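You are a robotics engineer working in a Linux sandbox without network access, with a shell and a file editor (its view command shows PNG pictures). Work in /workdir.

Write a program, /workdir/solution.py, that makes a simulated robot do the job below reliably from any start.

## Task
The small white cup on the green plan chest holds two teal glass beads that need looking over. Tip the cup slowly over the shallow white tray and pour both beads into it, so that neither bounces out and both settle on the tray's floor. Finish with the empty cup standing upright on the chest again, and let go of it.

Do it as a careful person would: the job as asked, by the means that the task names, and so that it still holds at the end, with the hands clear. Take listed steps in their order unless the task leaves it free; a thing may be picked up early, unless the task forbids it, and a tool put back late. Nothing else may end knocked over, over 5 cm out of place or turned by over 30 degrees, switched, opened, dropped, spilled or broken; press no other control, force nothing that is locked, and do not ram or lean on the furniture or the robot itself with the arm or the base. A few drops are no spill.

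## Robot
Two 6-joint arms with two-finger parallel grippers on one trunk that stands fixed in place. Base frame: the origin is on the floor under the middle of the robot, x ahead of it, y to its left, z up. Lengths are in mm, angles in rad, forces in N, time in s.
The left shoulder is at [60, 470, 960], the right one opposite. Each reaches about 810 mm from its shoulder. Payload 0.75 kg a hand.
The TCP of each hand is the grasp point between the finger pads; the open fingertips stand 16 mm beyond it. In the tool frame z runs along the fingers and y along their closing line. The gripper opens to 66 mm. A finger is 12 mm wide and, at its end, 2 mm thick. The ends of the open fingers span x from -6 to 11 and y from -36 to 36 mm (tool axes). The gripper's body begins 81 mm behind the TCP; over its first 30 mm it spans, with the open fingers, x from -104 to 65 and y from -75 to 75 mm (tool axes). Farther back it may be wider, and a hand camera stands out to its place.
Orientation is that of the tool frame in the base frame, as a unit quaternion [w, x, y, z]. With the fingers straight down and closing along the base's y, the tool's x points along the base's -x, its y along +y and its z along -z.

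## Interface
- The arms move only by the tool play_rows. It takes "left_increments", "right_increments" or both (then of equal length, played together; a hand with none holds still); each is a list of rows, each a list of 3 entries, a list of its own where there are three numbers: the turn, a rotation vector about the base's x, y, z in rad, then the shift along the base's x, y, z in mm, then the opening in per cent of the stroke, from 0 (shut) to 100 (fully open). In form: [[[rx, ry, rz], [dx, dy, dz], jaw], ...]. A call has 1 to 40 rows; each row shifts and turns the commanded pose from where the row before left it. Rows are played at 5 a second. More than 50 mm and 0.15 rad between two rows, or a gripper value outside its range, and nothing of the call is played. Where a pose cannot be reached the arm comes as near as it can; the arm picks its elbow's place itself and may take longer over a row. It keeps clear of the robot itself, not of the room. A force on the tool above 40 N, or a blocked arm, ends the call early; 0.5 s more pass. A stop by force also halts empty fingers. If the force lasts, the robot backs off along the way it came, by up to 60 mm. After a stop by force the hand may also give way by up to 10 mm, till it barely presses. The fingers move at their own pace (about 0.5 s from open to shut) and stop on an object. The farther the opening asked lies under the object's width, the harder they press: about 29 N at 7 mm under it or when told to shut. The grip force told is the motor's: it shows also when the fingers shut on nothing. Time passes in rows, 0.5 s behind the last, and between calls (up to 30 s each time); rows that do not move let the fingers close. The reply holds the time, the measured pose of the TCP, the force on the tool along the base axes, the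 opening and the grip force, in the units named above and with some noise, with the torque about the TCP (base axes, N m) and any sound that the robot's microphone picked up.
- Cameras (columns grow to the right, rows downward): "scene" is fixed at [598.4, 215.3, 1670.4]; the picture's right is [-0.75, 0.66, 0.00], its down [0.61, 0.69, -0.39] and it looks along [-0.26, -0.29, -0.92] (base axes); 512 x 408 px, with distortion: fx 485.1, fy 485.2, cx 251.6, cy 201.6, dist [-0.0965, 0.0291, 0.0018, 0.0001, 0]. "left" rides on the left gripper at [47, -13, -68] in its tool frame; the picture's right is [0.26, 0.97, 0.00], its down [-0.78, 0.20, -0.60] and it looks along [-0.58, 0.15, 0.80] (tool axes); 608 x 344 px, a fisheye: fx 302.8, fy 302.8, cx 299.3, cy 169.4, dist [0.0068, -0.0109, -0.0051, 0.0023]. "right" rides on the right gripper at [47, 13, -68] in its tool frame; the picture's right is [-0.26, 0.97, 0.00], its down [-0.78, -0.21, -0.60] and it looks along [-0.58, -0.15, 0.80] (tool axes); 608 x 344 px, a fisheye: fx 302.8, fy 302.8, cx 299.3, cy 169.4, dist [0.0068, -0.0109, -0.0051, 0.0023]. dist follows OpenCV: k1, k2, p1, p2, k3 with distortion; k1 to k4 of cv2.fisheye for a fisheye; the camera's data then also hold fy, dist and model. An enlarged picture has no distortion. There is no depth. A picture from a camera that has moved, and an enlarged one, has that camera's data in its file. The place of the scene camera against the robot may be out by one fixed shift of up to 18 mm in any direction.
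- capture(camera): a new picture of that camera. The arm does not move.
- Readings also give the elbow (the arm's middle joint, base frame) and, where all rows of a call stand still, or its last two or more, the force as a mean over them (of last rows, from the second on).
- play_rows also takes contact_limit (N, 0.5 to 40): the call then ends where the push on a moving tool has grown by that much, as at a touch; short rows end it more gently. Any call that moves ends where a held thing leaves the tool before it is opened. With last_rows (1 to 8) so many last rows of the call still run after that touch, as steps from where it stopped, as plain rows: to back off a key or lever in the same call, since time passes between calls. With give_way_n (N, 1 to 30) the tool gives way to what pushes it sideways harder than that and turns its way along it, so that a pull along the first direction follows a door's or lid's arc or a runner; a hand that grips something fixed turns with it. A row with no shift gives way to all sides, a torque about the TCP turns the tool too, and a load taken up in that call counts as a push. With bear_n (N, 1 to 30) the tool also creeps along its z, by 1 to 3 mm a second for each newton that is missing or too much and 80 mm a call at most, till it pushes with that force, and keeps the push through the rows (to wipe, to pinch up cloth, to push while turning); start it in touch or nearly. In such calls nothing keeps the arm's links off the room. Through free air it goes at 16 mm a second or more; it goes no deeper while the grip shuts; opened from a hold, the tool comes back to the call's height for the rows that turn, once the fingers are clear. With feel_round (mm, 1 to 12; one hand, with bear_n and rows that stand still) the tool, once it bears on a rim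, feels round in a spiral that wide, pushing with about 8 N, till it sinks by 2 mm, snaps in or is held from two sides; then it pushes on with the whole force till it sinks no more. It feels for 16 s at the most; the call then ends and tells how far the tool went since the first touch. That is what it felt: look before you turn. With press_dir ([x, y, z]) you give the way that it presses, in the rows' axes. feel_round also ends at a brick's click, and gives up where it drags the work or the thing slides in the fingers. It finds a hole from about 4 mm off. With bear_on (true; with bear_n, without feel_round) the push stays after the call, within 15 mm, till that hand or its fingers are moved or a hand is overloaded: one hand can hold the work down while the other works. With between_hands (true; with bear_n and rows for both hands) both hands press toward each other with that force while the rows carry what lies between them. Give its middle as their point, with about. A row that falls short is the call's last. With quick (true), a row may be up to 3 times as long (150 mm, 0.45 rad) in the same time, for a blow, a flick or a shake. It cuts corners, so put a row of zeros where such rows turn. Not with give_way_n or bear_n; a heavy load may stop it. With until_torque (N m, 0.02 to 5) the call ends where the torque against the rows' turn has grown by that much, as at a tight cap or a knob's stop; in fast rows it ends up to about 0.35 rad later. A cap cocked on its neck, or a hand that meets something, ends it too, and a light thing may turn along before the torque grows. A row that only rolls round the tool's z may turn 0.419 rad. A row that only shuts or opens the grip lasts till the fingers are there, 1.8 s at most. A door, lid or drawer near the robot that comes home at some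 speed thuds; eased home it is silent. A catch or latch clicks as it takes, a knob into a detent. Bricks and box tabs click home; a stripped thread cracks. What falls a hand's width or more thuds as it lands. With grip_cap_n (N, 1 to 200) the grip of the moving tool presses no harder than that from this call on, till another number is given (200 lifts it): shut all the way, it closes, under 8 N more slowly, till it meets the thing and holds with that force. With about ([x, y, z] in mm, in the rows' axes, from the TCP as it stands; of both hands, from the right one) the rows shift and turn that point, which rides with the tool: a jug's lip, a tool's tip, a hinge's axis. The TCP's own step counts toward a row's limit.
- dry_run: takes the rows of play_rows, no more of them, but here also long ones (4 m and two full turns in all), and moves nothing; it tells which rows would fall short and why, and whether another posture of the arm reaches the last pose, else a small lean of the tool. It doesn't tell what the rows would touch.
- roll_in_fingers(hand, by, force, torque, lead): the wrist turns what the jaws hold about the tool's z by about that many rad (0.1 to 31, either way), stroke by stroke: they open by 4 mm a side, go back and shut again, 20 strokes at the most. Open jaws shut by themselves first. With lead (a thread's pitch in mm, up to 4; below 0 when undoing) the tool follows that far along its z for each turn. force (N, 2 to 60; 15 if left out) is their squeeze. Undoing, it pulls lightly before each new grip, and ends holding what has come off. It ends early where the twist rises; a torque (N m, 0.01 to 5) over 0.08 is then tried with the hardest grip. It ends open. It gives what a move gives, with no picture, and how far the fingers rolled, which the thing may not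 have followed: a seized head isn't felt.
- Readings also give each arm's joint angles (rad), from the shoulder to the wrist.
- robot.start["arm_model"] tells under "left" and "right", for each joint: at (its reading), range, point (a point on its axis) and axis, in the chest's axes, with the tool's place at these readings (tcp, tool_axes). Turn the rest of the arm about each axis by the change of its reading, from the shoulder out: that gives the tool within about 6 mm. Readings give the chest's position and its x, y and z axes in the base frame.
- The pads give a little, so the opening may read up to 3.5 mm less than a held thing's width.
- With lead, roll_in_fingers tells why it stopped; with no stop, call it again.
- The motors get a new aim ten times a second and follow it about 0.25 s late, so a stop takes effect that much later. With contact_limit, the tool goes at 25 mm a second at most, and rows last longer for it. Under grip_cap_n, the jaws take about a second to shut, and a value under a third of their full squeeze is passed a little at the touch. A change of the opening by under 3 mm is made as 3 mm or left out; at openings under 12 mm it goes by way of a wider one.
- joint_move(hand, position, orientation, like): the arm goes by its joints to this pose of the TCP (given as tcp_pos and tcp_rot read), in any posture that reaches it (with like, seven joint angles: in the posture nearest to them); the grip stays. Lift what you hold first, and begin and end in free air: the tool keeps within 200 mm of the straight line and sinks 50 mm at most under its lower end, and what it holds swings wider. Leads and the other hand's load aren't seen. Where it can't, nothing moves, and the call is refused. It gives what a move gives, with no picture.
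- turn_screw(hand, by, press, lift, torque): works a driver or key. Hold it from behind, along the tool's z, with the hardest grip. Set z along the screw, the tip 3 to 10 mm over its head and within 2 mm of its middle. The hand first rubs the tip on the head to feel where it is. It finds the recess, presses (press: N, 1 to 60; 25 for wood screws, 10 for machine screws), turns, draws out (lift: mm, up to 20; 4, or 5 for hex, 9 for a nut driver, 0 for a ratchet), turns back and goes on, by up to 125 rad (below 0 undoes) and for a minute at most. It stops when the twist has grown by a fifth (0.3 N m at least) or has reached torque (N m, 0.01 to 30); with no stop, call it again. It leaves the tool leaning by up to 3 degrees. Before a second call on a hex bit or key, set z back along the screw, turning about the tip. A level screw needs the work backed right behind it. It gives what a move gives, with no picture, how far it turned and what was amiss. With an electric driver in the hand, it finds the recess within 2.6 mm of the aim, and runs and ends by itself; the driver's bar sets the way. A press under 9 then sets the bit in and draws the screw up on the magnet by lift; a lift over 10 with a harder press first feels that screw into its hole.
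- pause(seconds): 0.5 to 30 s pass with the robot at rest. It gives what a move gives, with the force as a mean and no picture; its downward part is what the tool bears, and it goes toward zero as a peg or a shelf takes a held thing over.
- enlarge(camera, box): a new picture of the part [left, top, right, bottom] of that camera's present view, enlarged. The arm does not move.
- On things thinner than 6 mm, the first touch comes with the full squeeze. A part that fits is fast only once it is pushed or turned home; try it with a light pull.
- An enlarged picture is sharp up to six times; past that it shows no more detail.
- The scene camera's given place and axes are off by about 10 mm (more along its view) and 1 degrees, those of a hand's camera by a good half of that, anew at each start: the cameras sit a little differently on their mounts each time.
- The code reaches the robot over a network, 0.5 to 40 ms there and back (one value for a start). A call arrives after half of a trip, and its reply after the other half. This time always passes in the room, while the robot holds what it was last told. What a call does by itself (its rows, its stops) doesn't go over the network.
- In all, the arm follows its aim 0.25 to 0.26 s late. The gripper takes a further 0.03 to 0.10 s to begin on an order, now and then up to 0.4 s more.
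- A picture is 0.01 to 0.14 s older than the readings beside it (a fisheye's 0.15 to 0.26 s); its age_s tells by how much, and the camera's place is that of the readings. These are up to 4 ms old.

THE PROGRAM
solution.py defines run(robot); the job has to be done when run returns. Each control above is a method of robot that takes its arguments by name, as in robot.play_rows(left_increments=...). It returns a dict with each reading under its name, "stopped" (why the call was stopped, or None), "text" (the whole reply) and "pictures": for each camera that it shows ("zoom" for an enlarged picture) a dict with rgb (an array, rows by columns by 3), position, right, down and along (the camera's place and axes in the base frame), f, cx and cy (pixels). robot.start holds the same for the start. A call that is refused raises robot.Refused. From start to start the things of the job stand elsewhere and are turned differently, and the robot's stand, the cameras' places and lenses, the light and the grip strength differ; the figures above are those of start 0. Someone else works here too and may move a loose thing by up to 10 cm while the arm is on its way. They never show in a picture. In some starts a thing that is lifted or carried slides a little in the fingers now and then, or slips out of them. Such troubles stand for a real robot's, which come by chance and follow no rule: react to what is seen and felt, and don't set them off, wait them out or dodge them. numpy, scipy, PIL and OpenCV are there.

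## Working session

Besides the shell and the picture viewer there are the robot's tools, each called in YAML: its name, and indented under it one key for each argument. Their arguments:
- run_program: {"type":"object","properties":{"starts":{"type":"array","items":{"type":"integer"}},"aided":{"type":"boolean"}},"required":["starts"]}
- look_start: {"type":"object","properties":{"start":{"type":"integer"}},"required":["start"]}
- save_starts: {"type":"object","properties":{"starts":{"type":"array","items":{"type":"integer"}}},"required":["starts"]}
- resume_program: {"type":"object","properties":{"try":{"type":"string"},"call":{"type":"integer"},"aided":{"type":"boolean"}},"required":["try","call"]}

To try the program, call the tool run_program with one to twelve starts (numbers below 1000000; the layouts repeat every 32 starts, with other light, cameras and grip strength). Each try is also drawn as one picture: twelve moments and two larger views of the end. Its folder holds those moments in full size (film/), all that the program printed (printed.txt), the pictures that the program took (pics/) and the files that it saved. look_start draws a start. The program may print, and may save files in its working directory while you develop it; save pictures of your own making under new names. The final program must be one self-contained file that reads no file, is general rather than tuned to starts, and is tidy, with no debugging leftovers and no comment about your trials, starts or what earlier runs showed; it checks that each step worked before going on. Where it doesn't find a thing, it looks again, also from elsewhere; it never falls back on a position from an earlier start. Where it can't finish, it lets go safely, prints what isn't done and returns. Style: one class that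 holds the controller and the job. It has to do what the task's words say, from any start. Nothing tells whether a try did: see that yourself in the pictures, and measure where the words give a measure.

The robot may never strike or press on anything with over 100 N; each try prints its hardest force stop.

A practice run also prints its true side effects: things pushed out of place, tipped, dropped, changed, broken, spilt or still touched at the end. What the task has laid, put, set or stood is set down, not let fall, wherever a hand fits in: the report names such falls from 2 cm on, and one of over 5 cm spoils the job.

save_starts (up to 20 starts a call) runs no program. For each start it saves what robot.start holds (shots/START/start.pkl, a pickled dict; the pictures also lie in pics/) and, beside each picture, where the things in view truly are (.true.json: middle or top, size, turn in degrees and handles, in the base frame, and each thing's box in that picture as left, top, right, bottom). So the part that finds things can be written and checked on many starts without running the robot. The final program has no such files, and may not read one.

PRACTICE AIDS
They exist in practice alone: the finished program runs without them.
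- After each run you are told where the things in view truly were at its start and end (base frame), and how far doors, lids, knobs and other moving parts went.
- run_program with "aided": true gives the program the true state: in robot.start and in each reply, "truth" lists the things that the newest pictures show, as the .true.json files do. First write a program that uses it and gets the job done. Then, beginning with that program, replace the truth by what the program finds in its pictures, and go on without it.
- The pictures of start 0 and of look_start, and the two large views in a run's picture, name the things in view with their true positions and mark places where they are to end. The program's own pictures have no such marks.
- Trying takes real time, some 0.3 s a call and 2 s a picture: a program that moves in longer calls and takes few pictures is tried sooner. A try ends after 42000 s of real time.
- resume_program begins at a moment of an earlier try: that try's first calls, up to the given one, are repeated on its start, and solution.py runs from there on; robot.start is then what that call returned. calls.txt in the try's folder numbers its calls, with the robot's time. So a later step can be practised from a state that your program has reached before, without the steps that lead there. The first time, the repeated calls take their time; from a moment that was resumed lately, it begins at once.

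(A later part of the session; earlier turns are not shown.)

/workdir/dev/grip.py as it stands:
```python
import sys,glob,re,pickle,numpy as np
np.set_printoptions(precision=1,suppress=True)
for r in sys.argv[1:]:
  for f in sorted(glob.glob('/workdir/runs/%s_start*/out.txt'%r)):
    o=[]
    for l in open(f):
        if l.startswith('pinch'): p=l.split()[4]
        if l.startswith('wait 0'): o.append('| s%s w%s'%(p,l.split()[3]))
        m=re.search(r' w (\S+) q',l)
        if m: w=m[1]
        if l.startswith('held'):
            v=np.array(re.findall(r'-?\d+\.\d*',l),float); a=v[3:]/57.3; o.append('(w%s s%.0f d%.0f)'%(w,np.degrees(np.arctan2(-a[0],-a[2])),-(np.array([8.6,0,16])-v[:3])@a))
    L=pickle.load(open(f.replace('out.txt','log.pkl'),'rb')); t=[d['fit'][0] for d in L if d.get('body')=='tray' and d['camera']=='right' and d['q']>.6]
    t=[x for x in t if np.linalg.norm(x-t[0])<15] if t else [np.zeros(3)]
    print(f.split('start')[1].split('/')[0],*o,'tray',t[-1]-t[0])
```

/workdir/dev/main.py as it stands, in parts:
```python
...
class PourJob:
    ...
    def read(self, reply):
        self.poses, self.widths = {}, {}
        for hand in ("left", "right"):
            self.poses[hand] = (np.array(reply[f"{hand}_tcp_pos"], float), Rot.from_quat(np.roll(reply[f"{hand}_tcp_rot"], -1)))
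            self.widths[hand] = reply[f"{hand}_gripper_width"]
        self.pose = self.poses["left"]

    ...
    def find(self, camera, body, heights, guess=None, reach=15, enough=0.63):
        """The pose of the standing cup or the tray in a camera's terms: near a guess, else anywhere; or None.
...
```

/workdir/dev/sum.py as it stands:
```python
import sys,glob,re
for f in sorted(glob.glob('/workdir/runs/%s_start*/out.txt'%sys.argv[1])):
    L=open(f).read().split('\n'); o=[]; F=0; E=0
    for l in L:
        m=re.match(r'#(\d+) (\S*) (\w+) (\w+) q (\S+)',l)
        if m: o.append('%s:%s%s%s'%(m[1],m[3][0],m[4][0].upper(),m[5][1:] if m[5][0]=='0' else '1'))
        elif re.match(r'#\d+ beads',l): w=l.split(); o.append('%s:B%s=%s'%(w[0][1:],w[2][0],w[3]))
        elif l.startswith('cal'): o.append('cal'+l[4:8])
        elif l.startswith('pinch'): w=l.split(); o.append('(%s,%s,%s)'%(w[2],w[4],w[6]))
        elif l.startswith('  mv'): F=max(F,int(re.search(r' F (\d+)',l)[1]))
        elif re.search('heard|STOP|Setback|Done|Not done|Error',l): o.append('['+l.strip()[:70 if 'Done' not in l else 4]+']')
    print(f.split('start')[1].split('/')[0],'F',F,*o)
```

run_program:
  starts: [160,161,162,163,165,166,167,168,169,170,171,173]
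  aided: true

```text
start 160: the program ran to its end; ended at 84 s after 63 calls; force stops 0; side effects: none; picture: runs/018_start160/film.png
truly, at the start (base frame, mm): glazed cup middle [629.0, 35.0, 808.0], turned 45.0 degrees; developing tray middle [503.0, -88.0, 801.0], turned -134.0 degrees; barrel bead middle [636.0, 42.0, 787.0], turned 45.0 degrees; barrel bead middle [623.0, 29.0, 787.0], turned 45.0 degrees; light box power switch middle [439.0, -283.0, 789.0], turned to -0.0 degrees (shut 0.0, open 50.0)
truly, at the end (base frame, mm): glazed cup middle [638.0, 32.0, 808.0], turned 61.0 degrees; developing tray middle [503.0, -88.0, 801.0], turned -134.0 degrees; barrel bead middle [513.0, -29.0, 785.0], turned -176.0 degrees; barrel bead middle [461.0, -55.0, 785.0], turned -34.0 degrees; light box power switch middle [439.0, -283.0, 789.0], turned to -0.0 degrees (shut 0.0, open 50.0); record player speed dial middle [806.0, 64.0, 857.0], turned to 0.0 degrees (shut 0.0, open 60.0); plan chest prints drawer middle [743.0, -8.0, 702.0], slid to 0.0 (shut 0.0, open 403.0); tracing sheet middle [608.0, -297.0, 812.0], turned 45.0 degrees; light box middle [608.0, -297.0, 793.0], turned -135.0 degrees
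truly, parts that move: light box power switch turns from 0 (shut) to 50 (open) degrees: -0 at the start, -0 to -0 on the way, -0 at the end; record player speed dial turns from 0 (shut) to 60 (open) degrees: 0 at the start, 0 to 0 on the way, 0 at the end; plan chest prints drawer slides from 0 (shut) to 403 (open) mm: 0 at the start, 0 to 0 on the way, 0 at the end; plan chest postcards drawer slides from 0 (shut) to 403 (open) mm: 0 at the start, 0 to 0 on the way, 0 at the end; record player cue lever turns from 0 (shut) to 50 (open) degrees: 0 at the start, 0 to 0 on the way, 0 at the end; record player tone arm turns from 0 (shut) to 32 (open) degrees: 0 at the start, 0 to 0 on the way, 0 at the end; plan chest paintings drawer slides from 0 (shut) to 403 (open) mm: 0 at the start, 0 to 0 on the way, 0 at the end; record player platter turns from 0 (shut) to 360 (open) degrees: 0 at the start, 0 to 0 on the way, 0 at the end

start 161: the program ran to its end; ended at 86 s after 64 calls; force stops 0; side effects: none; picture: runs/018_start161/film.png
truly, at the start (base frame, mm): glazed cup middle [629.0, 106.0, 808.0], turned 45.0 degrees; developing tray middle [491.0, -5.0, 801.0], turned -127.0 degrees; barrel bead middle [623.0, 100.0, 787.0], turned 45.0 degrees; light box power switch middle [439.0, -213.0, 789.0], turned to -0.0 degrees (shut 0.0, open 50.0)
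truly, at the end (base frame, mm): glazed cup middle [626.0, 98.0, 808.0], turned 52.0 degrees; developing tray middle [491.0, -5.0, 801.0], turned -126.0 degrees; barrel bead middle [387.0, -25.0, 787.0], turned 16.0 degrees; barrel bead middle [420.0, -46.0, 785.0], turned -52.0 degrees; light box power switch middle [439.0, -213.0, 789.0], turned to -0.0 degrees (shut 0.0, open 50.0); record player speed dial middle [806.0, 134.0, 857.0], turned to 0.0 degrees (shut 0.0, open 60.0); tracing sheet middle [608.0, -226.0, 812.0], turned 45.0 degrees; plan chest prints drawer middle [743.0, 63.0, 702.0], slid to 0.0 (shut 0.0, open 403.0); light box middle [608.0, -226.0, 793.0], turned -135.0 degrees
truly, parts that move: light box power switch turns from 0 (shut) to 50 (open) degrees: -0 at the start, -0 to -0 on the way, -0 at the end; record player speed dial turns from 0 (shut) to 60 (open) degrees: 0 at the start, 0 to 0 on the way, 0 at the end; plan chest prints drawer slides from 0 (shut) to 403 (open) mm: 0 at the start, 0 to 0 on the way, 0 at the end; plan chest postcards drawer slides from 0 (shut) to 403 (open) mm: 0 at the start, 0 to 0 on the way, 0 at the end; record player cue lever turns from 0 (shut) to 50 (open) degrees: 0 at the start, 0 to 0 on the way, 0 at the end; record player tone arm turns from 0 (shut) to 32 (open) degrees: 0 at the start, 0 to 0 on the way, 0 at the end; plan chest paintings drawer slides from 0 (shut) to 403 (open) mm: 0 at the start, 0 to 0 on the way, 0 at the end; record player platter turns from 0 (shut) to 360 (open) degrees: 0 at the start, 0 to 0 on the way, 0 at the end

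start 162: the program ran to its end; ended at 87 s after 63 calls; force stops 0; side effects: none; picture: runs/018_start162/film.png
truly, at the start (base frame, mm): glazed cup middle [629.0, 106.0, 808.0], turned 45.0 degrees; developing tray middle [456.0, -57.0, 801.0], turned -135.0 degrees; barrel bead middle [636.0, 112.0, 787.0], turned 45.0 degrees; barrel bead middle [623.0, 100.0, 787.0], turned 45.0 degrees; light box power switch middle [439.0, -213.0, 789.0], turned to -0.0 degrees (shut 0.0, open 50.0)
truly, at the end (base frame, mm): glazed cup middle [630.0, 105.0, 808.0], turned 51.0 degrees; developing tray middle [456.0, -57.0, 801.0], turned -135.0 degrees; barrel bead middle [435.0, 21.0, 787.0], turned 14.0 degrees; barrel bead middle [434.0, -5.0, 787.0], turned 25.0 degrees; light box power switch middle [439.0, -213.0, 789.0], turned to -0.0 degrees (shut 0.0, open 50.0); record player speed dial middle [806.0, 134.0, 857.0], turned to 0.0 degrees (shut 0.0, open 60.0); plan chest prints drawer middle [743.0, 63.0, 702.0], slid to 0.0 (shut 0.0, open 403.0); tracing sheet middle [608.0, -226.0, 812.0], turned 45.0 degrees; light box middle [608.0, -226.0, 793.0], turned -135.0 degrees
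truly, parts that move: light box power switch turns from 0 (shut) to 50 (open) degrees: -0 at the start, -0 to -0 on the way, -0 at the end; record player speed dial turns from 0 (shut) to 60 (open) degrees: 0 at the start, 0 to 0 on the way, 0 at the end; plan chest prints drawer slides from 0 (shut) to 403 (open) mm: 0 at the start, 0 to 0 on the way, 0 at the end; plan chest postcards drawer slides from 0 (shut) to 403 (open) mm: 0 at the start, 0 to 0 on the way, 0 at the end; record player cue lever turns from 0 (shut) to 50 (open) degrees: 0 at the start, 0 to 0 on the way, 0 at the end; record player tone arm turns from 0 (shut) to 32 (open) degrees: 0 at the start, 0 to 0 on the way, 0 at the end; plan chest paintings drawer slides from 0 (shut) to 403 (open) mm: 0 at the start, 0 to 0 on the way, 0 at the end; record player platter turns from 0 (shut) to 360 (open) degrees: 0 at the start, 0 to 0 on the way, 0 at the end

start 163: the program ran to its end; ended at 113 s after 90 calls; force stops 0; side effects: none; picture: runs/018_start163/film.png
truly, at the start (base frame, mm): glazed cup middle [629.0, 106.0, 808.0], turned 45.0 degrees; developing tray middle [497.0, -2.0, 801.0], turned 49.0 degrees; barrel bead middle [623.0, 100.0, 787.0], turned 45.0 degrees; light box power switch middle [439.0, -213.0, 789.0], turned to -0.0 degrees (shut 0.0, open 50.0)
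truly, at the end (base frame, mm): glazed cup middle [629.0, 103.0, 808.0], turned 80.0 degrees; developing tray middle [497.0, -2.0, 801.0], turned 49.0 degrees; barrel bead middle [477.0, -17.0, 785.0], turned 30.0 degrees; barrel bead middle [480.0, 88.0, 785.0], turned -119.0 degrees; light box power switch middle [439.0, -213.0, 789.0], turned to -0.0 degrees (shut 0.0, open 50.0); record player speed dial middle [806.0, 134.0, 857.0], turned to 0.0 degrees (shut 0.0, open 60.0); tracing sheet middle [608.0, -226.0, 812.0], turned 45.0 degrees; light box middle [608.0, -226.0, 793.0], turned -135.0 degrees; plan chest prints drawer middle [743.0, 63.0, 702.0], slid to 0.0 (shut 0.0, open 403.0)
truly, parts that move: light box power switch turns from 0 (shut) to 50 (open) degrees: -0 at the start, -0 to -0 on the way, -0 at the end; record player speed dial turns from 0 (shut) to 60 (open) degrees: 0 at the start, 0 to 0 on the way, 0 at the end; plan chest prints drawer slides from 0 (shut) to 403 (open) mm: 0 at the start, 0 to 0 on the way, 0 at the end; plan chest postcards drawer slides from 0 (shut) to 403 (open) mm: 0 at the start, 0 to 0 on the way, 0 at the end; record player cue lever turns from 0 (shut) to 50 (open) degrees: 0 at the start, 0 to 0 on the way, 0 at the end; record player tone arm turns from 0 (shut) to 32 (open) degrees: 0 at the start, 0 to 0 on the way, 0 at the end; plan chest paintings drawer slides from 0 (shut) to 403 (open) mm: 0 at the start, 0 to 0 on the way, 0 at the end; record player platter turns from 0 (shut) to 360 (open) degrees: 0 at the start, 0 to 0 on the way, 0 at the end

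start 165: the program ran to its end; ended at 83 s after 62 calls; force stops 0; side effects: none; picture: runs/018_start165/film.png
truly, at the start (base frame, mm): glazed cup middle [629.0, 106.0, 808.0], turned 45.0 degrees; developing tray middle [495.0, -7.0, 801.0], turned 47.0 degrees; barrel bead middle [636.0, 112.0, 787.0], turned 45.0 degrees; barrel bead middle [623.0, 100.0, 787.0], turned 45.0 degrees; light box power switch middle [439.0, -213.0, 789.0], turned to -0.0 degrees (shut 0.0, open 50.0); tracing sheet middle [608.0, -226.0, 812.0], turned 45.0 degrees
truly, at the end (base frame, mm): glazed cup middle [631.0, 107.0, 808.0], turned 48.0 degrees; developing tray middle [495.0, -7.0, 801.0], turned 47.0 degrees; barrel bead middle [445.0, 13.0, 785.0], turned 157.0 degrees; barrel bead middle [482.0, 81.0, 785.0], turned -134.0 degrees; light box power switch middle [439.0, -213.0, 789.0], turned to -0.0 degrees (shut 0.0, open 50.0); record player speed dial middle [806.0, 134.0, 857.0], turned to 0.0 degrees (shut 0.0, open 60.0); tracing sheet middle [608.0, -226.0, 812.0], turned 45.0 degrees; light box middle [608.0, -226.0, 793.0], turned -135.0 degrees; plan chest prints drawer middle [743.0, 63.0, 702.0], slid to 0.0 (shut 0.0, open 403.0)
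truly, parts that move: light box power switch turns from 0 (shut) to 50 (open) degrees: -0 at the start, -0 to -0 on the way, -0 at the end; record player speed dial turns from 0 (shut) to 60 (open) degrees: 0 at the start, 0 to 0 on the way, 0 at the end; plan chest prints drawer slides from 0 (shut) to 403 (open) mm: 0 at the start, 0 to 0 on the way, 0 at the end; plan chest postcards drawer slides from 0 (shut) to 403 (open) mm: 0 at the start, 0 to 0 on the way, 0 at the end; record player cue lever turns from 0 (shut) to 50 (open) degrees: 0 at the start, 0 to 0 on the way, 0 at the end; record player tone arm turns from 0 (shut) to 32 (open) degrees: 0 at the start, 0 to 0 on the way, 0 at the end; record player platter turns from 0 (shut) to 360 (open) degrees: 0 at the start, 0 to 0 on the way, 0 at the end; plan chest paintings drawer slides from 0 (shut) to 403 (open) mm: 0 at the start, 0 to 0 on the way, 0 at the end

start 166: the program ran to its end; ended at 87 s after 66 calls; force stops 0; side effects: none; picture: runs/018_start166/film.png
truly, at the start (base frame, mm): glazed cup middle [629.0, 106.0, 808.0], turned 45.0 degrees; developing tray middle [491.0, 3.0, 801.0], turned -134.0 degrees; barrel bead middle [623.0, 100.0, 787.0], turned 45.0 degrees; light box power switch middle [439.0, -213.0, 789.0], turned to -0.0 degrees (shut 0.0, open 50.0)
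truly, at the end (base frame, mm): glazed cup middle [634.0, 110.0, 808.0], turned 55.0 degrees; developing tray middle [491.0, 3.0, 801.0], turned -134.0 degrees; barrel bead middle [520.0, 84.0, 787.0], turned 81.0 degrees; barrel bead middle [505.0, 102.0, 785.0], turned -138.0 degrees; light box power switch middle [439.0, -213.0, 789.0], turned to -0.0 degrees (shut 0.0, open 50.0); record player speed dial middle [806.0, 134.0, 857.0], turned to 0.0 degrees (shut 0.0, open 60.0); tracing sheet middle [608.0, -226.0, 812.0], turned 45.0 degrees; light box middle [608.0, -226.0, 793.0], turned -135.0 degrees; plan chest prints drawer middle [743.0, 63.0, 702.0], slid to 0.0 (shut 0.0, open 403.0)
truly, parts that move: light box power switch turns from 0 (shut) to 50 (open) degrees: -0 at the start, -0 to -0 on the way, -0 at the end; record player speed dial turns from 0 (shut) to 60 (open) degrees: 0 at the start, 0 to 0 on the way, 0 at the end; plan chest prints drawer slides from 0 (shut) to 403 (open) mm: 0 at the start, 0 to 0 on the way, 0 at the end; plan chest postcards drawer slides from 0 (shut) to 403 (open) mm: 0 at the start, 0 to 0 on the way, 0 at the end; record player cue lever turns from 0 (shut) to 50 (open) degrees: 0 at the start, 0 to 0 on the way, 0 at the end; record player tone arm turns from 0 (shut) to 32 (open) degrees: 0 at the start, 0 to 0 on the way, 0 at the end; plan chest paintings drawer slides from 0 (shut) to 403 (open) mm: 0 at the start, 0 to 0 on the way, 0 at the end; record player platter turns from 0 (shut) to 360 (open) degrees: 0 at the start, 0 to 0 on the way, 0 at the end

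start 167: the program ran to its end; ended at 86 s after 63 calls; force stops 0; side effects: none; picture: runs/018_start167/film.png
truly, at the start (base frame, mm): glazed cup middle [629.0, 106.0, 808.0], turned 45.0 degrees; developing tray middle [441.0, -55.0, 801.0], turned -127.0 degrees; barrel bead middle [623.0, 100.0, 787.0], turned 45.0 degrees; light box power switch middle [439.0, -213.0, 789.0], turned to -0.0 degrees (shut 0.0, open 50.0)
truly, at the end (base frame, mm): glazed cup middle [628.0, 105.0, 808.0], turned 50.0 degrees; developing tray middle [441.0, -55.0, 801.0], turned -127.0 degrees; barrel bead middle [440.0, -86.0, 785.0], turned 170.0 degrees; barrel bead middle [420.0, -92.0, 785.0], turned -6.0 degrees; light box power switch middle [439.0, -213.0, 789.0], turned to -0.0 degrees (shut 0.0, open 50.0); record player speed dial middle [806.0, 134.0, 857.0], turned to 0.0 degrees (shut 0.0, open 60.0); plan chest prints drawer middle [743.0, 63.0, 702.0], slid to 0.0 (shut 0.0, open 403.0); tracing sheet middle [608.0, -226.0, 812.0], turned 45.0 degrees
truly, parts that move: light box power switch turns from 0 (shut) to 50 (open) degrees: -0 at the start, -0 to -0 on the way, -0 at the end; record player speed dial turns from 0 (shut) to 60 (open) degrees: 0 at the start, 0 to 0 on the way, 0 at the end; plan chest prints drawer slides from 0 (shut) to 403 (open) mm: 0 at the start, 0 to 0 on the way, 0 at the end; plan chest postcards drawer slides from 0 (shut) to 403 (open) mm: 0 at the start, 0 to 0 on the way, 0 at the end; record player cue lever turns from 0 (shut) to 50 (open) degrees: 0 at the start, 0 to 0 on the way, 0 at the end; record player tone arm turns from 0 (shut) to 32 (open) degrees: 0 at the start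, 0 to 0 on the way, 0 at the end; plan chest paintings drawer slides from 0 (shut) to 403 (open) mm: 0 at the start, 0 to 0 on the way, 0 at the end; record player platter turns from 0 (shut) to 360 (open) degrees: 0 at the start, 0 to 0 on the way, 0 at the end

start 168: the program ran to its end; ended at 84 s after 62 calls; force stops 0; side effects: none; picture: runs/018_start168/film.png
truly, at the start (base frame, mm): glazed cup middle [629.0, 106.0, 808.0], turned 45.0 degrees; developing tray middle [498.0, -4.0, 801.0], turned 47.0 degrees; barrel bead middle [636.0, 112.0, 787.0], turned 45.0 degrees; barrel bead middle [623.0, 100.0, 787.0], turned 45.0 degrees; light box power switch middle [439.0, -213.0, 789.0], turned to -0.0 degrees (shut 0.0, open 50.0)
truly, at the end (base frame, mm): glazed cup middle [634.0, 111.0, 808.0], turned 59.0 degrees; developing tray middle [498.0, -4.0, 801.0], turned 47.0 degrees; barrel bead middle [465.0, 27.0, 787.0], turned 56.0 degrees; barrel bead middle [492.0, 99.0, 787.0], turned -112.0 degrees; light box power switch middle [439.0, -213.0, 789.0], turned to -0.0 degrees (shut 0.0, open 50.0); record player speed dial middle [806.0, 134.0, 857.0], turned to 0.0 degrees (shut 0.0, open 60.0); tracing sheet middle [608.0, -226.0, 812.0], turned 45.0 degrees; light box middle [608.0, -226.0, 793.0], turned -135.0 degrees; plan chest prints drawer middle [743.0, 63.0, 702.0], slid to 0.0 (shut 0.0, open 403.0)
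truly, parts that move: light box power switch turns from 0 (shut) to 50 (open) degrees: -0 at the start, -0 to -0 on the way, -0 at the end; record player speed dial turns from 0 (shut) to 60 (open) degrees: 0 at the start, 0 to 0 on the way, 0 at the end; plan chest prints drawer slides from 0 (shut) to 403 (open) mm: 0 at the start, 0 to 0 on the way, 0 at the end; plan chest postcards drawer slides from 0 (shut) to 403 (open) mm: 0 at the start, 0 to 0 on the way, 0 at the end; record player cue lever turns from 0 (shut) to 50 (open) degrees: 0 at the start, 0 to 0 on the way, 0 at the end; record player tone arm turns from 0 (shut) to 32 (open) degrees: 0 at the start, 0 to 0 on the way, 0 at the end; record player platter turns from 0 (shut) to 360 (open) degrees: 0 at the start, 0 to 0 on the way, 0 at the end; plan chest paintings drawer slides from 0 (shut) to 403 (open) mm: 0 at the start, 0 to 0 on the way, 0 at the end

start 169: the program ran to its end; ended at 87 s after 62 calls; force stops 0; side effects: none; picture: runs/018_start169/film.png
truly, at the start (base frame, mm): glazed cup middle [629.0, 106.0, 808.0], turned 45.0 degrees; developing tray middle [503.0, -20.0, 801.0], turned 43.0 degrees; barrel bead middle [623.0, 100.0, 787.0], turned 45.0 degrees; light box power switch middle [439.0, -213.0, 789.0], turned to -0.0 degrees (shut 0.0, open 50.0); tracing sheet middle [608.0, -226.0, 812.0], turned 45.0 degrees
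truly, at the end (base frame, mm): glazed cup middle [634.0, 103.0, 808.0], turned 62.0 degrees; developing tray middle [503.0, -20.0, 801.0], turned 43.0 degrees; barrel bead middle [442.0, 19.0, 787.0], turned -69.0 degrees; barrel bead middle [392.0, -25.0, 787.0], turned -88.0 degrees; light box power switch middle [439.0, -213.0, 789.0], turned to -0.0 degrees (shut 0.0, open 50.0); record player speed dial middle [806.0, 134.0, 857.0], turned to 0.0 degrees (shut 0.0, open 60.0); tracing sheet middle [608.0, -226.0, 812.0], turned 45.0 degrees; light box middle [608.0, -226.0, 793.0], turned -135.0 degrees; plan chest prints drawer middle [743.0, 63.0, 702.0], slid to 0.0 (shut 0.0, open 403.0)
truly, parts that move: light box power switch turns from 0 (shut) to 50 (open) degrees: -0 at the start, -0 to -0 on the way, -0 at the end; record player speed dial turns from 0 (shut) to 60 (open) degrees: 0 at the start, 0 to 0 on the way, 0 at the end; plan chest prints drawer slides from 0 (shut) to 403 (open) mm: 0 at the start, 0 to 0 on the way, 0 at the end; plan chest postcards drawer slides from 0 (shut) to 403 (open) mm: 0 at the start, 0 to 0 on the way, 0 at the end; record player cue lever turns from 0 (shut) to 50 (open) degrees: 0 at the start, 0 to 0 on the way, 0 at the end; record player tone arm turns from 0 (shut) to 32 (open) degrees: 0 at the start, 0 to 0 on the way, 0 at the end; plan chest paintings drawer slides from 0 (shut) to 403 (open) mm: 0 at the start, 0 to 0 on the way, 0 at the end; record player platter turns from 0 (shut) to 360 (open) degrees: 0 at the start, 0 to 0 on the way, 0 at the end

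start 170: the program ran to its end; ended at 85 s after 62 calls; force stops 0; side effects: none; picture: runs/018_start170/film.png
truly, at the start (base frame, mm): glazed cup middle [629.0, 106.0, 808.0], turned 45.0 degrees; developing tray middle [478.0, -16.0, 801.0], turned -135.0 degrees; barrel bead middle [623.0, 100.0, 787.0], turned 45.0 degrees; light box power switch middle [439.0, -213.0, 789.0], turned to -0.0 degrees (shut 0.0, open 50.0); tracing sheet middle [608.0, -226.0, 812.0], turned 45.0 degrees
truly, at the end (base frame, mm): glazed cup middle [635.0, 111.0, 808.0], turned 57.0 degrees; developing tray middle [478.0, -16.0, 801.0], turned -135.0 degrees; barrel bead middle [462.0, 62.0, 787.0], turned -164.0 degrees; barrel bead middle [464.0, -50.0, 785.0], turned 57.0 degrees; light box power switch middle [439.0, -213.0, 789.0], turned to -0.0 degrees (shut 0.0, open 50.0); record player speed dial middle [806.0, 134.0, 857.0], turned to 0.0 degrees (shut 0.0, open 60.0); plan chest prints drawer middle [743.0, 63.0, 702.0], slid to 0.0 (shut 0.0, open 403.0); tracing sheet middle [608.0, -226.0, 812.0], turned 45.0 degrees; light box middle [608.0, -226.0, 793.0], turned -135.0 degrees
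truly, parts that move: light box power switch turns from 0 (shut) to 50 (open) degrees: -0 at the start, -0 to -0 on the way, -0 at the end; record player speed dial turns from 0 (shut) to 60 (open) degrees: 0 at the start, 0 to 0 on the way, 0 at the end; plan chest prints drawer slides from 0 (shut) to 403 (open) mm: 0 at the start, 0 to 0 on the way, 0 at the end; plan chest postcards drawer slides from 0 (shut) to 403 (open) mm: 0 at the start, 0 to 0 on the way, 0 at the end; record player cue lever turns from 0 (shut) to 50 (open) degrees: 0 at the start, 0 to 0 on the way, 0 at the end; record player tone arm turns from 0 (shut) to 32 (open) degrees: 0 at the start, 0 to 0 on the way, 0 at the end; plan chest paintings drawer slides from 0 (shut) to 403 (open) mm: 0 at the start, 0 to 0 on the way, 0 at the end; record player platter turns from 0 (shut) to 360 (open) degrees: 0 at the start, 0 to 0 on the way, 0 at the end

start 171: the program ran to its end; ended at 88 s after 66 calls; force stops 0; side effects: none; picture: runs/018_start171/film.png
truly, at the start (base frame, mm): glazed cup middle [629.0, 106.0, 808.0], turned 45.0 degrees; developing tray middle [474.0, -31.0, 801.0], turned -135.0 degrees; barrel bead middle [636.0, 112.0, 787.0], turned 45.0 degrees; barrel bead middle [623.0, 100.0, 787.0], turned 45.0 degrees; light box power switch middle [439.0, -213.0, 789.0], turned to -0.0 degrees (shut 0.0, open 50.0)
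truly, at the end (base frame, mm): glazed cup middle [629.0, 104.0, 808.0], turned 59.0 degrees; developing tray middle [474.0, -31.0, 801.0], turned -135.0 degrees; barrel bead middle [434.0, -23.0, 787.0], turned -123.0 degrees; barrel bead middle [470.0, 59.0, 785.0], turned -87.0 degrees; light box power switch middle [439.0, -213.0, 789.0], turned to -0.0 degrees (shut 0.0, open 50.0); record player speed dial middle [806.0, 134.0, 857.0], turned to 0.0 degrees (shut 0.0, open 60.0); tracing sheet middle [608.0, -226.0, 812.0], turned 45.0 degrees; light box middle [608.0, -226.0, 793.0], turned -135.0 degrees; plan chest prints drawer middle [743.0, 63.0, 702.0], slid to 0.0 (shut 0.0, open 403.0)
truly, parts that move: light box power switch turns from 0 (shut) to 50 (open) degrees: -0 at the start, -0 to -0 on the way, -0 at the end; record player speed dial turns from 0 (shut) to 60 (open) degrees: 0 at the start, 0 to 0 on the way, 0 at the end; plan chest prints drawer slides from 0 (shut) to 403 (open) mm: 0 at the start, 0 to 0 on the way, 0 at the end; plan chest postcards drawer slides from 0 (shut) to 403 (open) mm: 0 at the start, 0 to 0 on the way, 0 at the end; record player cue lever turns from 0 (shut) to 50 (open) degrees: 0 at the start, 0 to 0 on the way, 0 at the end; record player tone arm turns from 0 (shut) to 32 (open) degrees: 0 at the start, 0 to 0 on the way, 0 at the end; plan chest paintings drawer slides from 0 (shut) to 403 (open) mm: 0 at the start, 0 to 0 on the way, 0 at the end; record player platter turns from 0 (shut) to 360 (open) degrees: 0 at the start, 0 to 0 on the way, 0 at the end

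start 173: the program ran to its end; ended at 85 s after 62 calls; force stops 0; side effects: none; picture: runs/018_start173/film.png
truly, at the start (base frame, mm): glazed cup middle [629.0, 106.0, 808.0], turned 45.0 degrees; developing tray middle [493.0, 11.0, 801.0], turned 40.0 degrees; barrel bead middle [636.0, 112.0, 787.0], turned 45.0 degrees; barrel bead middle [623.0, 100.0, 787.0], turned 45.0 degrees; light box power switch middle [439.0, -213.0, 789.0], turned to -0.0 degrees (shut 0.0, open 50.0); tracing sheet middle [608.0, -226.0, 812.0], turned 45.0 degrees
truly, at the end (base frame, mm): glazed cup middle [635.0, 111.0, 808.0], turned 58.0 degrees; developing tray middle [493.0, 11.0, 801.0], turned 40.0 degrees; barrel bead middle [473.0, 63.0, 787.0], turned -110.0 degrees; barrel bead middle [488.0, -88.0, 787.0], turned 89.0 degrees; light box power switch middle [439.0, -213.0, 789.0], turned to -0.0 degrees (shut 0.0, open 50.0); record player speed dial middle [806.0, 134.0, 857.0], turned to 0.0 degrees (shut 0.0, open 60.0); tracing sheet middle [608.0, -226.0, 812.0], turned 45.0 degrees; plan chest prints drawer middle [743.0, 63.0, 702.0], slid to 0.0 (shut 0.0, open 403.0); light box middle [608.0, -226.0, 793.0], turned -135.0 degrees
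truly, parts that move: light box power switch turns from 0 (shut) to 50 (open) degrees: -0 at the start, -0 to -0 on the way, -0 at the end; record player speed dial turns from 0 (shut) to 60 (open) degrees: 0 at the start, 0 to 0 on the way, 0 at the end; plan chest prints drawer slides from 0 (shut) to 403 (open) mm: 0 at the start, 0 to 0 on the way, 0 at the end; plan chest postcards drawer slides from 0 (shut) to 403 (open) mm: 0 at the start, 0 to 0 on the way, 0 at the end; record player cue lever turns from 0 (shut) to 50 (open) degrees: 0 at the start, 0 to 0 on the way, 0 at the end; record player tone arm turns from 0 (shut) to 32 (open) degrees: 0 at the start, 0 to 0 on the way, 0 at the end; plan chest paintings drawer slides from 0 (shut) to 403 (open) mm: 0 at the start, 0 to 0 on the way, 0 at the end; record player platter turns from 0 (shut) to 360 (open) degrees: 0 at the start, 0 to 0 on the way, 0 at the end
```

```bash
cd /workdir; python dev/sum.py 018; python dev/grip.py 018; cut -c1-150 runs/018_start163/out.txt | sed -n 8,75p
```

```text
160 F 32 0:sC1 1:sT.92 cal0.98 2:lC1 3:rT.72 4:rC.76 (17,50,-26) 5:lC.92 (16,52,-25) 6:lC.74 7:lC.68 8:lC.65 9:rT.65 10:rC.74 11:lC.75 12:lC.80 13:rT.74 14:Br=2 [Done]
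161 F 27 0:sC.29 1:sC1 2:sT.93 cal0.99 3:lC.98 4:rT.80 5:rC.79 (22,48,-30) 6:lC.76 (22,48,-30) 7:lC.75 8:lC.83 9:lC.79 10:rT.74 11:rC.84 12:lC.80 13:lC.83 14:rT.79 15:Br=2 [Done]
162 F 28 0:sC.93 1:sT.91 cal1.00 2:lC1 3:rT.82 4:rC.88 (22,48,-34) 5:lC.78 (22,48,-34) 6:lC.72 7:lC.76 8:lC.75 9:rT.75 10:rC.74 11:lC.72 12:lC.92 13:rT.82 14:Br=2 [Done]
163 F 28 0:sC1 1:sT.84 cal0.98 2:lC.98 3:rT.87 4:rC.80 (22,48,-18) 5:lC.73 (18,48,-30) 6:lC.70 [STOP stopped in row 7 (left hand): the held thing left the tool; the c] [Setback: stopped in row 7 (left hand): the held thing left the tool; t] 7:sC1 8:sT.86 9:lC.86 10:rT.91 11:rC.93 (17,50,-37) 12:lC.70 (16,52,-36) 13:lC.67 14:lC.76 15:lC.91 16:rT.79 17:rC.84 [heard: thud] 18:lC.85 19:lC.66 20:rT.85 21:Br=2 [Done]
165 F 28 0:sC.99 1:sT.92 cal0.99 2:lC1 3:rT.94 4:rC.80 (22,48,-31) 5:lC.87 (26,48,-29) 6:lC.80 7:lC.89 8:lC.76 9:rT.76 10:rC.80 [heard: thud] 11:lC.87 12:lC.90 13:rT.91 14:Br=2 [Done]
166 F 26 0:sC1 1:sT.79 2:sT.08 3:sT.27 4:sT.33 cal0.99 5:lC1 6:rT.84 7:rC.81 (26,48,-8) 8:lC.88 (26,48,-7) 9:lC.82 10:lC.89 11:lC.83 12:rT.62 13:rC.80 [heard: thud] [heard: thud] 14:lC.86 15:lC.90 16:rT.81 17:Br=2 [Done]
167 F 25 0:sC1 1:sT.94 cal0.99 2:lC1 3:rT.93 4:rC.92 (26,48,-35) 5:lC.78 (22,48,-35) 6:lC.72 7:lC.89 8:lC.66 9:rT.77 10:rC.75 11:lC.76 12:lC.77 13:rT.89 14:Br=2 [Done]
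168 F 27 0:sC.98 1:sT.93 cal0.98 2:lC.99 3:rT.75 4:rC.77 (26,48,-8) 5:lC.78 (26,48,-8) 6:lC.73 7:lC.78 8:lC.72 9:rT.70 10:rC.77 [heard: thud] 11:lC.80 12:lC.82 13:rT.75 14:Br=2 [Done]
169 F 24 0:sC1 1:sT.93 cal0.99 2:lC.90 3:rT.93 4:rC.79 (22,48,-27) 5:lC.79 (22,48,-29) 6:lC.76 7:lC.71 8:lC.65 9:rT.78 10:rC.74 [heard: thud] 11:lC.73 12:lC.86 13:rT.92 14:Br=2 [Done]
170 F 26 0:sC1 1:sT.88 cal0.98 2:lC.99 3:rT.79 4:rC.90 (26,48,-29) 5:lC.83 (26,48,-29) 6:lC.79 7:lC.86 8:lC.89 9:rT.75 10:rC.84 11:lC.87 12:lC.90 13:rT.78 14:Br=2 [Done]
171 F 24 0:sC1 1:sT.69 2:sT1 3:sT.09 4:sT.72 cal0.99 5:lC1 6:rT.94 7:rC.94 (22,48,-35) 8:lC.82 (22,48,-35) 9:lC.80 10:lC.85 11:lC.79 12:rT.78 13:rC.80 [heard: thud] 14:lC.82 15:lC.91 16:rT.92 17:Br=2 [Done]
173 F 28 0:sC1 1:sT.89 cal0.98 2:lC1 3:rT.89 4:rC.77 (22,46,-0) 5:lC.86 (18,46,-6) 6:lC.79 7:lC.85 8:lC.80 9:rT.73 10:rC.74 11:lC.85 12:lC.89 13:rT.74 14:Br=2 [Done]
160 | s52 w8.1 (w7.8 s48 d11) (w7.8 s50 d12) (w7.5 s47 d12) tray [ 0.4  0.3 -0.3]
161 | s48 w8.5 (w6.2 s37 d14) (w5.3 s36 d14) (w4.6 s35 d14) tray [-0.4  0.3  0.3]
162 | s48 w7.8 (w5.6 s38 d14) (w5.6 s36 d14) (w4.2 s35 d13) tray [ 0.2  0.2 -0.5]
163 | s48 w8.8 | s52 w6.3 (w6.3 s50 d13) (w6.3 s51 d13) (w5.9 s48 d12) tray [0.  0.2 0.2]
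165 | s48 w7.1 (w5.4 s38 d14) (w5.4 s38 d14) (w4.1 s37 d14) tray [ 0.3 -0.2  0.2]
166 | s48 w7.5 (w5.1 s35 d15) (w5.1 s36 d15) (w5.1 s35 d14) tray [0.1 0.3 0.1]
167 | s48 w8.6 (w8.2 s46 d15) (w8.2 s43 d16) (w7.4 s44 d15) tray [ 0.2  0.1 -0.2]
168 | s48 w8.0 (w5.6 s35 d14) (w5.6 s35 d15) (w5.6 s34 d14) tray [ 0.2  0.3 -0.3]
169 | s48 w8.7 (w6.5 s39 d15) (w6.5 s40 d15) (w6.5 s39 d15) tray [0.1 0.7 0. ]
170 | s48 w6.8 (w5.4 s37 d14) (w5.4 s37 d14) (w5.4 s37 d14) tray [ 0.   0.5 -0.3]
171 | s48 w7.9 (w6.1 s39 d13) (w6.1 s40 d15) (w6.1 s40 d13) tray [ 0.3 -0.5  0.1]
173 | s46 w8.3 (w6.2 s37 d15) (w6.2 s37 d15) (w6.2 s37 d15) tray [0.2 0.2 0.3]
     truth [('glaz', [629.0, 106.0, 808.0], 0), ('deve', [497.0, -2.0, 801.0], 0), ('barr', [623.0, 100.0, 787.0], 0)]
#4 survey right cup q 0.80 [626.  92. 815.] d [23.5  2.1  0.2] ang 3.5
reg [492.   5. 820.] d [-23.5  -2.1  -1.6] yaw 48
pinch az 22 slant 48 overlap -18
  mv t15 pick_up [601. 125. 894.] err [-0.6  1.5  0.4] F 16 w 34.0 q [ 76. -54.  31.  52.]
#5 see_cup<pick_up left cup q 0.73 [631. 103. 841.] d [ 5.5 -7.3  5. ] ang 1.4
pinch az 18 slant 48 overlap -30
  mv t18 pick_up [614. 126. 883.] err [-0.4  0.9 -0.1] F 20 w 34.0 q [ 75. -53.  27.  47.]
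#6 see_cup<pick_up left cup q 0.70 [630. 102. 839.] d [-1.1 -0.5 -1.5] ang 0.4
  mv t20 pick_up [635. 121. 861.] err [-1.   0.3 -1.3] F 22 w 34.0 q [ 68. -49.  26.  42.]
  mv t22 pick_up [645. 121. 842.] err [ 0.4 -0.4  1.4] F 20 w 34.0 q [ 65. -50.  25.  42.]
     truth [('glaz', [629.0, 106.0, 808.0], 0), ('deve', [497.0, -2.0, 801.0], 0)]
wait 0.0 w 8.8
     truth [('glaz', [636.0, 104.0, 808.0], 1), ('deve', [497.0, -2.0, 801.0], 0)]
  mv t25 lift<pick_up [646. 120. 863.] err [-0.9 -0.8 -5.8] F 10 w 7.3 q [ 64. -45.  27.  38.]
   STOP stopped in row 7 (left hand): the held thing left the tool; the commanded pose is now the measured one [-3.1, 3.6, -0.4] [0.634, 0.773, 0.0, 1
Setback: stopped in row 7 (left hand): the held thing left the tool; the commanded pose is now the measured one
> recover
  mv t29 recover [646. 120. 951.] err [ 2.3 -1.5 12. ] F 9 w 0.0 q [ 57. -33.  37.  23.]
  mv t30 retrace<recover [646. 120. 918.] err [0.  1.  5.4] F 9 w 0.0 q [ 63. -37.  31.  28.]
  mv t33 look_from<recover [492. 202. 989.] err [-0.4 -1.6  8.3] F 10 w 65.7 q [ 70.   2.  76. -10.]
> work
#7 look_round<survey scene cup q 1.00 [703. 141. 838.] d [20.5 23.2 68.5] ang 0.6
#8 look_round<survey scene tray q 0.86 [515.   7. 822.] d [-2.1  2.1 -2.1] ang 0.8
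  mv t37 look_from<survey [556. 226. 988.] err [-0.5  0.4 -3.6] F 28 w 65.7 q [ 54.   2.  82. -10.]
#9 see_cup<survey left cup q 0.86 [682. 137. 836.] d [-20.8  -3.5  -2.3] ang 3.1
#10 survey right tray q 0.91 [491. -13. 809.] d [0.1 0.  0.2] ang 0.2
     truth [('glaz', [686.0, 134.0, 808.0], 0), ('deve', [497.0, -2.0, 801.0], 0), ('barr', [678.0, 123.0, 789.0], 90), ('barr', [672.0, 137.0, 787.0]
#11 survey right cup q 0.93 [681. 118. 813.] d [22.7  0.9  1.2] ang 3.7
reg [493.   6. 820.] d [-22.6  -0.9  -2.5] yaw 48
pinch az 17 slant 50 overlap -37
  mv t41 pick_up [656. 154. 894.] err [-1.7 -0.2 -3.6] F 21 w 34.6 q [ 68. -47.  27.  41.]
#12 see_cup<pick_up left cup q 0.70 [686. 131. 840.] d [ 4.2 -6.7  3.3] ang 1.6
pinch az 16 slant 52 overlap -36
  mv t43 pick_up [665. 153. 881.] err [-0.6 -0.5 -1.1] F 21 w 34.6 q [ 67. -53.  26.  45.]
#13 see_cup<pick_up left cup q 0.67 [686. 130. 839.] d [-0.3 -0.5 -0.3] ang 0.5
  mv t45 pick_up [688. 149. 863.] err [-0.8  0.6 -1.8] F 25 w 34.6 q [ 59. -49.  26.  41.]
  mv t47 pick_up [699. 149. 843.] err [0.1 0.8 1.3] F 27 w 34.6 q [ 54. -47.  26.  39.]
     truth [('glaz', [686.0, 134.0, 808.0], 0), ('deve', [497.0, -2.0, 801.0], 0), ('barr', [672.0, 137.0, 787.0], 180)]
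wait 0.0 w 6.3
     truth [('glaz', [690.0, 133.0, 808.0], 2), ('deve', [497.0, -2.0, 801.0], 0), ('barr', [693.0, 119.0, 790.0], 88)]
  mv t50 lift<pick_up [699. 150. 872.] err [ 0.2  0.3 -6.2] F 9 w 6.3 q [ 53. -42.  28.  33.]
  mv t53 lift<pick_up [646. 120. 868.] err [ 0.2 -0.2  0.3] F 28 w 6.3 q [ 64. -45.  27.  37.]
  mv t55 lift<pick_up [646. 120. 933.] err [-0.4 -1.1 -0.2] F 11 w 6.3 q [ 61. -36.  34.  26.]
#14 check_hold<lift<pick_up left cup q 0.76 
held [  0.2 -23.9  -2.6] [-43.1  12.2 -35.7]
  mv t59 carry_to_tray<pour [468.  12. 925.] err [ 1.1 -1.5  5.8] F 24 w 6.3 q [ 76. -55.  44.  60.]
  mv t64 carry_to_tray<pour [468.  12. 940.] err [0.5 1.4 1.1] F 19 w 6.3 q [ 100. -143.   20.   70.]
#15 check_hold<tip<pour left cup q 0.91 
held [ -0.6 -24.4  -2.4] [-43.2  12.6 -35.5]
#16 tip<pour right tray q 0.79 [491. -13. 809.] d [ 0.1  0.2 -0.1] ang 0.1
     truth [('glaz', [481.0, 35.0, 896.0], 51), ('deve', [497.0, -2.0, 801.0], 0), ('barr', [487.0, 35.0, 872.0], 137), ('barr', [488.0, 50.0, 877.0],
#17 tip<pour right cup q 0.84 [456.  18. 901.] d [-0.5 13.  -5.9] ang 2.9
reg [497. -14. 829.] d [  0.1 -13.    5.9] yaw 48
  mv t70 tip<pour [468.  -1. 869.] err [-1.7  1.7 -1. ] F 14 w 6.1 q [  99. -151.   29.   79.]
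    heard: thud
  mv t82 tip<pour [468.  -1. 892.] err [-1.7  0.9 -0.1] F 6 w 6.1 q [ 100. -153.   44.  -34.]
wait None w 6.1
     truth [('glaz', [505.0, 24.0, 910.0], 129), ('deve', [497.0, -2.0, 801.0], 0), ('barr', [477.0, -17.0, 785.0], 0), ('barr', [480.0, 88.0, 785.0],
  mv t89 tip<pour [468.  -1. 869.] err [3.  1.1 1.1] F 21 w 6.1 q [  98. -152.   31.   81.]
  mv t90 retrace<pour [468.  -1. 894.] err [-0.3  0.7 -1.4] F 12 w 6.1 q [  98. -147.   27.   76.]
  mv t95 retrace<pour [468.  12. 925.] err [ -7.1   6.3 -13.5] F 19 w 5.9 q [ 78. -54.  46.  59.]
  mv t99 retrace<pour [646. 120. 918.] err [-3.2  0.3 -7.1] F 25 w 5.9 q [ 62. -37.  33.  28.]
#18 check_hold<set_down left cup q 0.85 
held [  0.3 -23.8  -2. ] [-41.5  14.3 -36.8]
  mv t102 set_down [641. 119. 859.] err [-0.9  0.6 -0.7] F 8 w 5.9 q [ 66. -52.  28.  42.]
  mv t104 set_down [641. 119. 839.] err [ 0.1 -0.9  6. ] F 22 w 5.9 q [ 66. -56.  26.  46.]
  mv t105 set_down [642. 118. 847.] err [-0.3 -0.1 -2.1] F 11 w 5.9 q [ 66. -55.  27.  46.]
```

```bash
cd /workdir; ls runs | wc -l; ls runs/016_start153; python - <<'E'
import glob,re,numpy as np,os
seen={}
for f in sorted(glob.glob('runs/0*/out.txt'))+sorted(glob.glob('runs/0*/printed.txt')):
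    t=open(f).read()
    c=re.findall(r"\('glaz', \[([-\d., ]+)\]",t); d=re.findall(r"\('deve', \[([-\d., ]+)\]",t)
    if not c: continue
    c=np.array([eval(x) for x in c]); d=np.array([eval(x) for x in d])
    k=t.find('wait 0'); c0=np.array([eval(x) for x in re.findall(r"\('glaz', \[([-\d., ]+)\]",t[:k])])
    n=int(f.split('start')[1].split('/')[0]); seen[n]=1
    o=[]
    if len(c0) and min(np.linalg.norm(c0[-1][:2]-p) for p in ([629,106],[629,35],[665,141]))>15: o+=['cup',c0[0],c0[-1]]
    if len(d) and np.linalg.norm(d[-1]-d[0])>5: o+=['tray',d[0],d[-1]]
    if 'left the tool' in t: o+=['slip',t.count('STOP')]
    if o: print(f,*o)
print(len(seen),sorted(seen))
E
```

```text
75
calls.txt
film
film.png
log.pkl
out.txt
pics
printed.txt
solution.py
runs/012_start32/out.txt cup [629.  35. 808.] [500. -62. 872.]
runs/012_start43/out.txt cup [629. 106. 808.] [513.   5. 894.]
runs/014_start143/out.txt slip 3
runs/018_start163/out.txt slip 1
48 [32, 33, 43, 46, 51, 59, 63, 76, 85, 94, 130, 131, 133, 134, 135, 136, 137, 138, 141, 143, 144, 145, 146, 148, 150, 151, 152, 153, 154, 156, 157, 160, 161, 162, 163, 164, 165, 166, 167, 168, 169, 170, 171, 172, 173, 178, 181, 190]
```

```bash
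cd /workdir; python dev/sum.py 016 | grep -E "^(143|153)"; grep -E "truth|Setb|see_cup|mv" runs/016_start153/out.txt | head -16 | cut -c1-140; ls runs | grep 015; cat runs/015*/printed.txt runs/015*/out.txt 2>/dev/null | cut -c1-170 | head -40; python dev/grip.py 016 | grep ^143
```

```text
143 F 25 0:sC1 1:sT.85 cal0.99 2:lC1 3:rT.94 4:rC.91 (22,48,-35) 5:lC.82 (22,48,-35) 6:lC.78 7:lC.75 8:lC.79 9:rT.65 10:rC.76 [heard: thud, thud] 11:lC.69 12:lC.87 13:rT.90 14:Br=1 15:sT.65 16:Bs=1 17:lT.86 18:Bl=2 [Done]
153 F 24 0:sC.99 1:sT.97 cal1.00 2:lC.98 3:rT.92 4:rC.78 (22,46,-10) 5:lC.78 (26,46,-0) 6:lC.76 7:lC.95 8:lC.79 9:rT.71 10:rC.80 [heard: thud, thud] 11:lC.86 12:lC.82 13:rT.84 14:Br=2 [Done]
  mv t7 look_from<survey [492. 193. 982.] err [-0.5 -0.4  4.8] F 19 w 66.0 q [ 71.   3.  75. -11.]
#2 see_cup<survey left cup q 0.98 [624. 107. 842.] d [-4.2 14.9 10.5] ang 5.2
     truth [('glaz', [629.0, 106.0, 808.0], 0), ('deve', [488.0, 10.0, 801.0], 0), ('barr', [636.0, 112.0, 787.0], 0), ('barr', [623.0, 100.
  mv t13 pick_up [612. 144. 897.] err [-0.8 -2.4 -0.5] F 17 w 34.1 q [ 76. -31.  25.  34.]
#5 see_cup<pick_up left cup q 0.78 [633. 119. 837.] d [ 8.5 12.2 -5. ] ang 0.8
  mv t16 pick_up [617. 148. 878.] err [0.1 0.8 2.4] F 19 w 34.1 q [ 76. -42.  27.  49.]
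#6 see_cup<pick_up left cup q 0.76 [633. 122. 837.] d [ 0.4  2.6 -0.2] ang 0.6
  mv t19 pick_up [638. 148. 856.] err [ 0.2  0.6 -0.4] F 21 w 34.1 q [ 69. -38.  27.  45.]
  mv t21 pick_up [647. 150. 836.] err [ 0.6 -0.3  2.5] F 17 w 34.1 q [ 66. -38.  27.  44.]
  mv t22 pick_up [647. 150. 836.] err [ 1.1 -0.4  1.8] F 16 w 33.8 q [ 67. -39.  26.  45.]
     truth [('glaz', [629.0, 106.0, 808.0], 0), ('deve', [488.0, 10.0, 801.0], 0), ('barr', [636.0, 112.0, 787.0], 0)]
     truth [('glaz', [631.0, 112.0, 808.0], 0), ('deve', [488.0, 10.0, 801.0], 0)]
  mv t25 lift<pick_up [647. 150. 856.] err [-1.7  2.2 -7.3] F 10 w 8.1 q [ 67. -35.  28.  41.]
  mv t27 lift<pick_up [646. 152. 914.] err [-0.9 -0.1 -3. ] F 11 w 8.1 q [ 63. -28.  35.  33.]
  mv t33 carry_to_tray<pour [466.  35. 924.] err [ 1.4 -1.9  2.9] F 20 w 8.1 q [ 79. -46.  44.  67.]
  mv t40 carry_to_tray<pour [466.  35. 939.] err [-0.5 -2.8  5. ] F 5 w 7.8 q [ 108. -156.   50.   85.]
015_start143
0 z 838 w 9.9 f 30 [([630.0, 111.0, 809.0], 3)]  []
1 z 838 w 9.6 f 30 [([630.0, 111.0, 809.0], 3)]  []
2 z 838 w 9.6 f 30 [([629.0, 112.0, 809.0], 2)]  []
3 z 838 w 9.3 f 29 [([628.0, 113.0, 809.0], 3)]  []
4 z 839 w 9.0 f 30 [([628.0, 114.0, 809.0], 3)]  []
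5 z 839 w 9.0 f 30 [([627.0, 114.0, 809.0], 3)]  []
6 z 839 w 8.6 f 30 [([627.0, 115.0, 809.0], 3)]  []
7 z 845 w 7.0 f 30 [([633.0, 111.0, 815.0], 11)]  []
8 z 849 w 6.7 f 30 [([632.0, 111.0, 818.0], 11)]  []
9 z 853 w 6.7 f 30 [([632.0, 112.0, 822.0], 11)]  []
10 z 858 w 10.6 f 1 [([641.0, 121.0, 816.0], 27)]  []
11 z 864 w 5.4 f 30 [([637.0, 112.0, 825.0], 9)]  []
12 z 868 w 5.4 f 30 [([637.0, 112.0, 830.0], 9)]  []
13 z 874 w 5.4 f 30 [([637.0, 112.0, 836.0], 9)]  []
14 z 883 w 0.0 f 23 [([661.0, 135.0, 808.0], 0)] stopped in row 1 (left hand): the held thing left the tool;  []
15 z 882 w 0.0 f 23 [([661.0, 135.0, 808.0], 0)]  []
143 | s48 w9.3 (w7.0 s39 d14) (w6.1 s37 d14) (w3.2 s33 d13) tray [ 0.4 -0.6  0. ]
```

```bash
cd /workdir; head -3 runs/016_start153/out.txt | cut -c1-150; tail -12 runs/016_start153/out.txt | cut -c1-170; head -20 runs/016_start153/calls.txt | cut -c1-150
```

```text
> work
#0 look_round<survey scene cup q 0.99 [629.  92. 832.] d [-1.4  2.  11.9] ang 0.8
#1 look_round<survey scene tray q 0.97 [487.  -4. 815.] d [ -2.6  -8.8 -23.9] ang 0.9
  mv t81 set_down [645. 148. 828.] err [1.  0.3 8.9] F 12 w 7.5 q [ 64. -32.  30.  38.]
  mv t82 set_down [646. 149. 839.] err [-0.5 -0.2 -2. ] F 3 w 7.5 q [ 64. -32.  30.  39.]
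     truth [('glaz', [631.0, 110.0, 808.0], 1), ('deve', [488.0, 10.0, 801.0], 0), ('barr', [473.0, 66.0, 787.0], 90), ('barr', [450.0, 59.0, 787.0], 90)]
wait 52.0 w 34.3
     truth [('glaz', [630.0, 110.0, 808.0], 2), ('deve', [488.0, 10.0, 801.0], 0), ('barr', [473.0, 66.0, 787.0], 90), ('barr', [450.0, 59.0, 787.0], 90)]
  mv t86 let_go<set_down [618. 151. 888.] err [-1.7  2.1  0.9] F 21 w 34.6 q [ 72. -31.  33.  39.]
#12 see_cup<set_down left cup q 0.82 [633. 123. 838.] d [-3.6 -3.7 -1.8] ang 0.4
  mv t90 look_from [492. 218. 988.] err [ 0.4 -0.3  5.3] F 8 w 65.5 q [ 73.   2.  75. -10.]
#13 count_beads<count_beads right tray q 0.84 [493.  14. 822.] d [-0.1 -0.1 -0.1] ang 0.6
     truth [('glaz', [677.0, 40.0, 808.0], 0), ('deve', [488.0, 10.0, 801.0], 0), ('barr', [473.0, 66.0, 787.0], 90), ('barr', [450.0, 59.0, 787.0], 90)]
#14 beads right 2
Done: both beads lie in the tray and the cup stands on the chest.
1 0.0 s capture
2 0.3 s enlarge
3 0.3 s capture
4 2.5 s enlarge
5 5.1 s play_rows
6 7.4 s play_rows
7 7.4 s capture
8 8.3 s capture
9 8.3 s enlarge
10 8.9 s capture
11 8.9 s enlarge
12 9.6 s capture
13 9.6 s enlarge
14 13.1 s play_rows
15 13.1 s capture
16 13.1 s enlarge
17 16.3 s play_rows
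18 16.3 s capture
19 16.3 s enlarge
20 19.2 s play_rows
```

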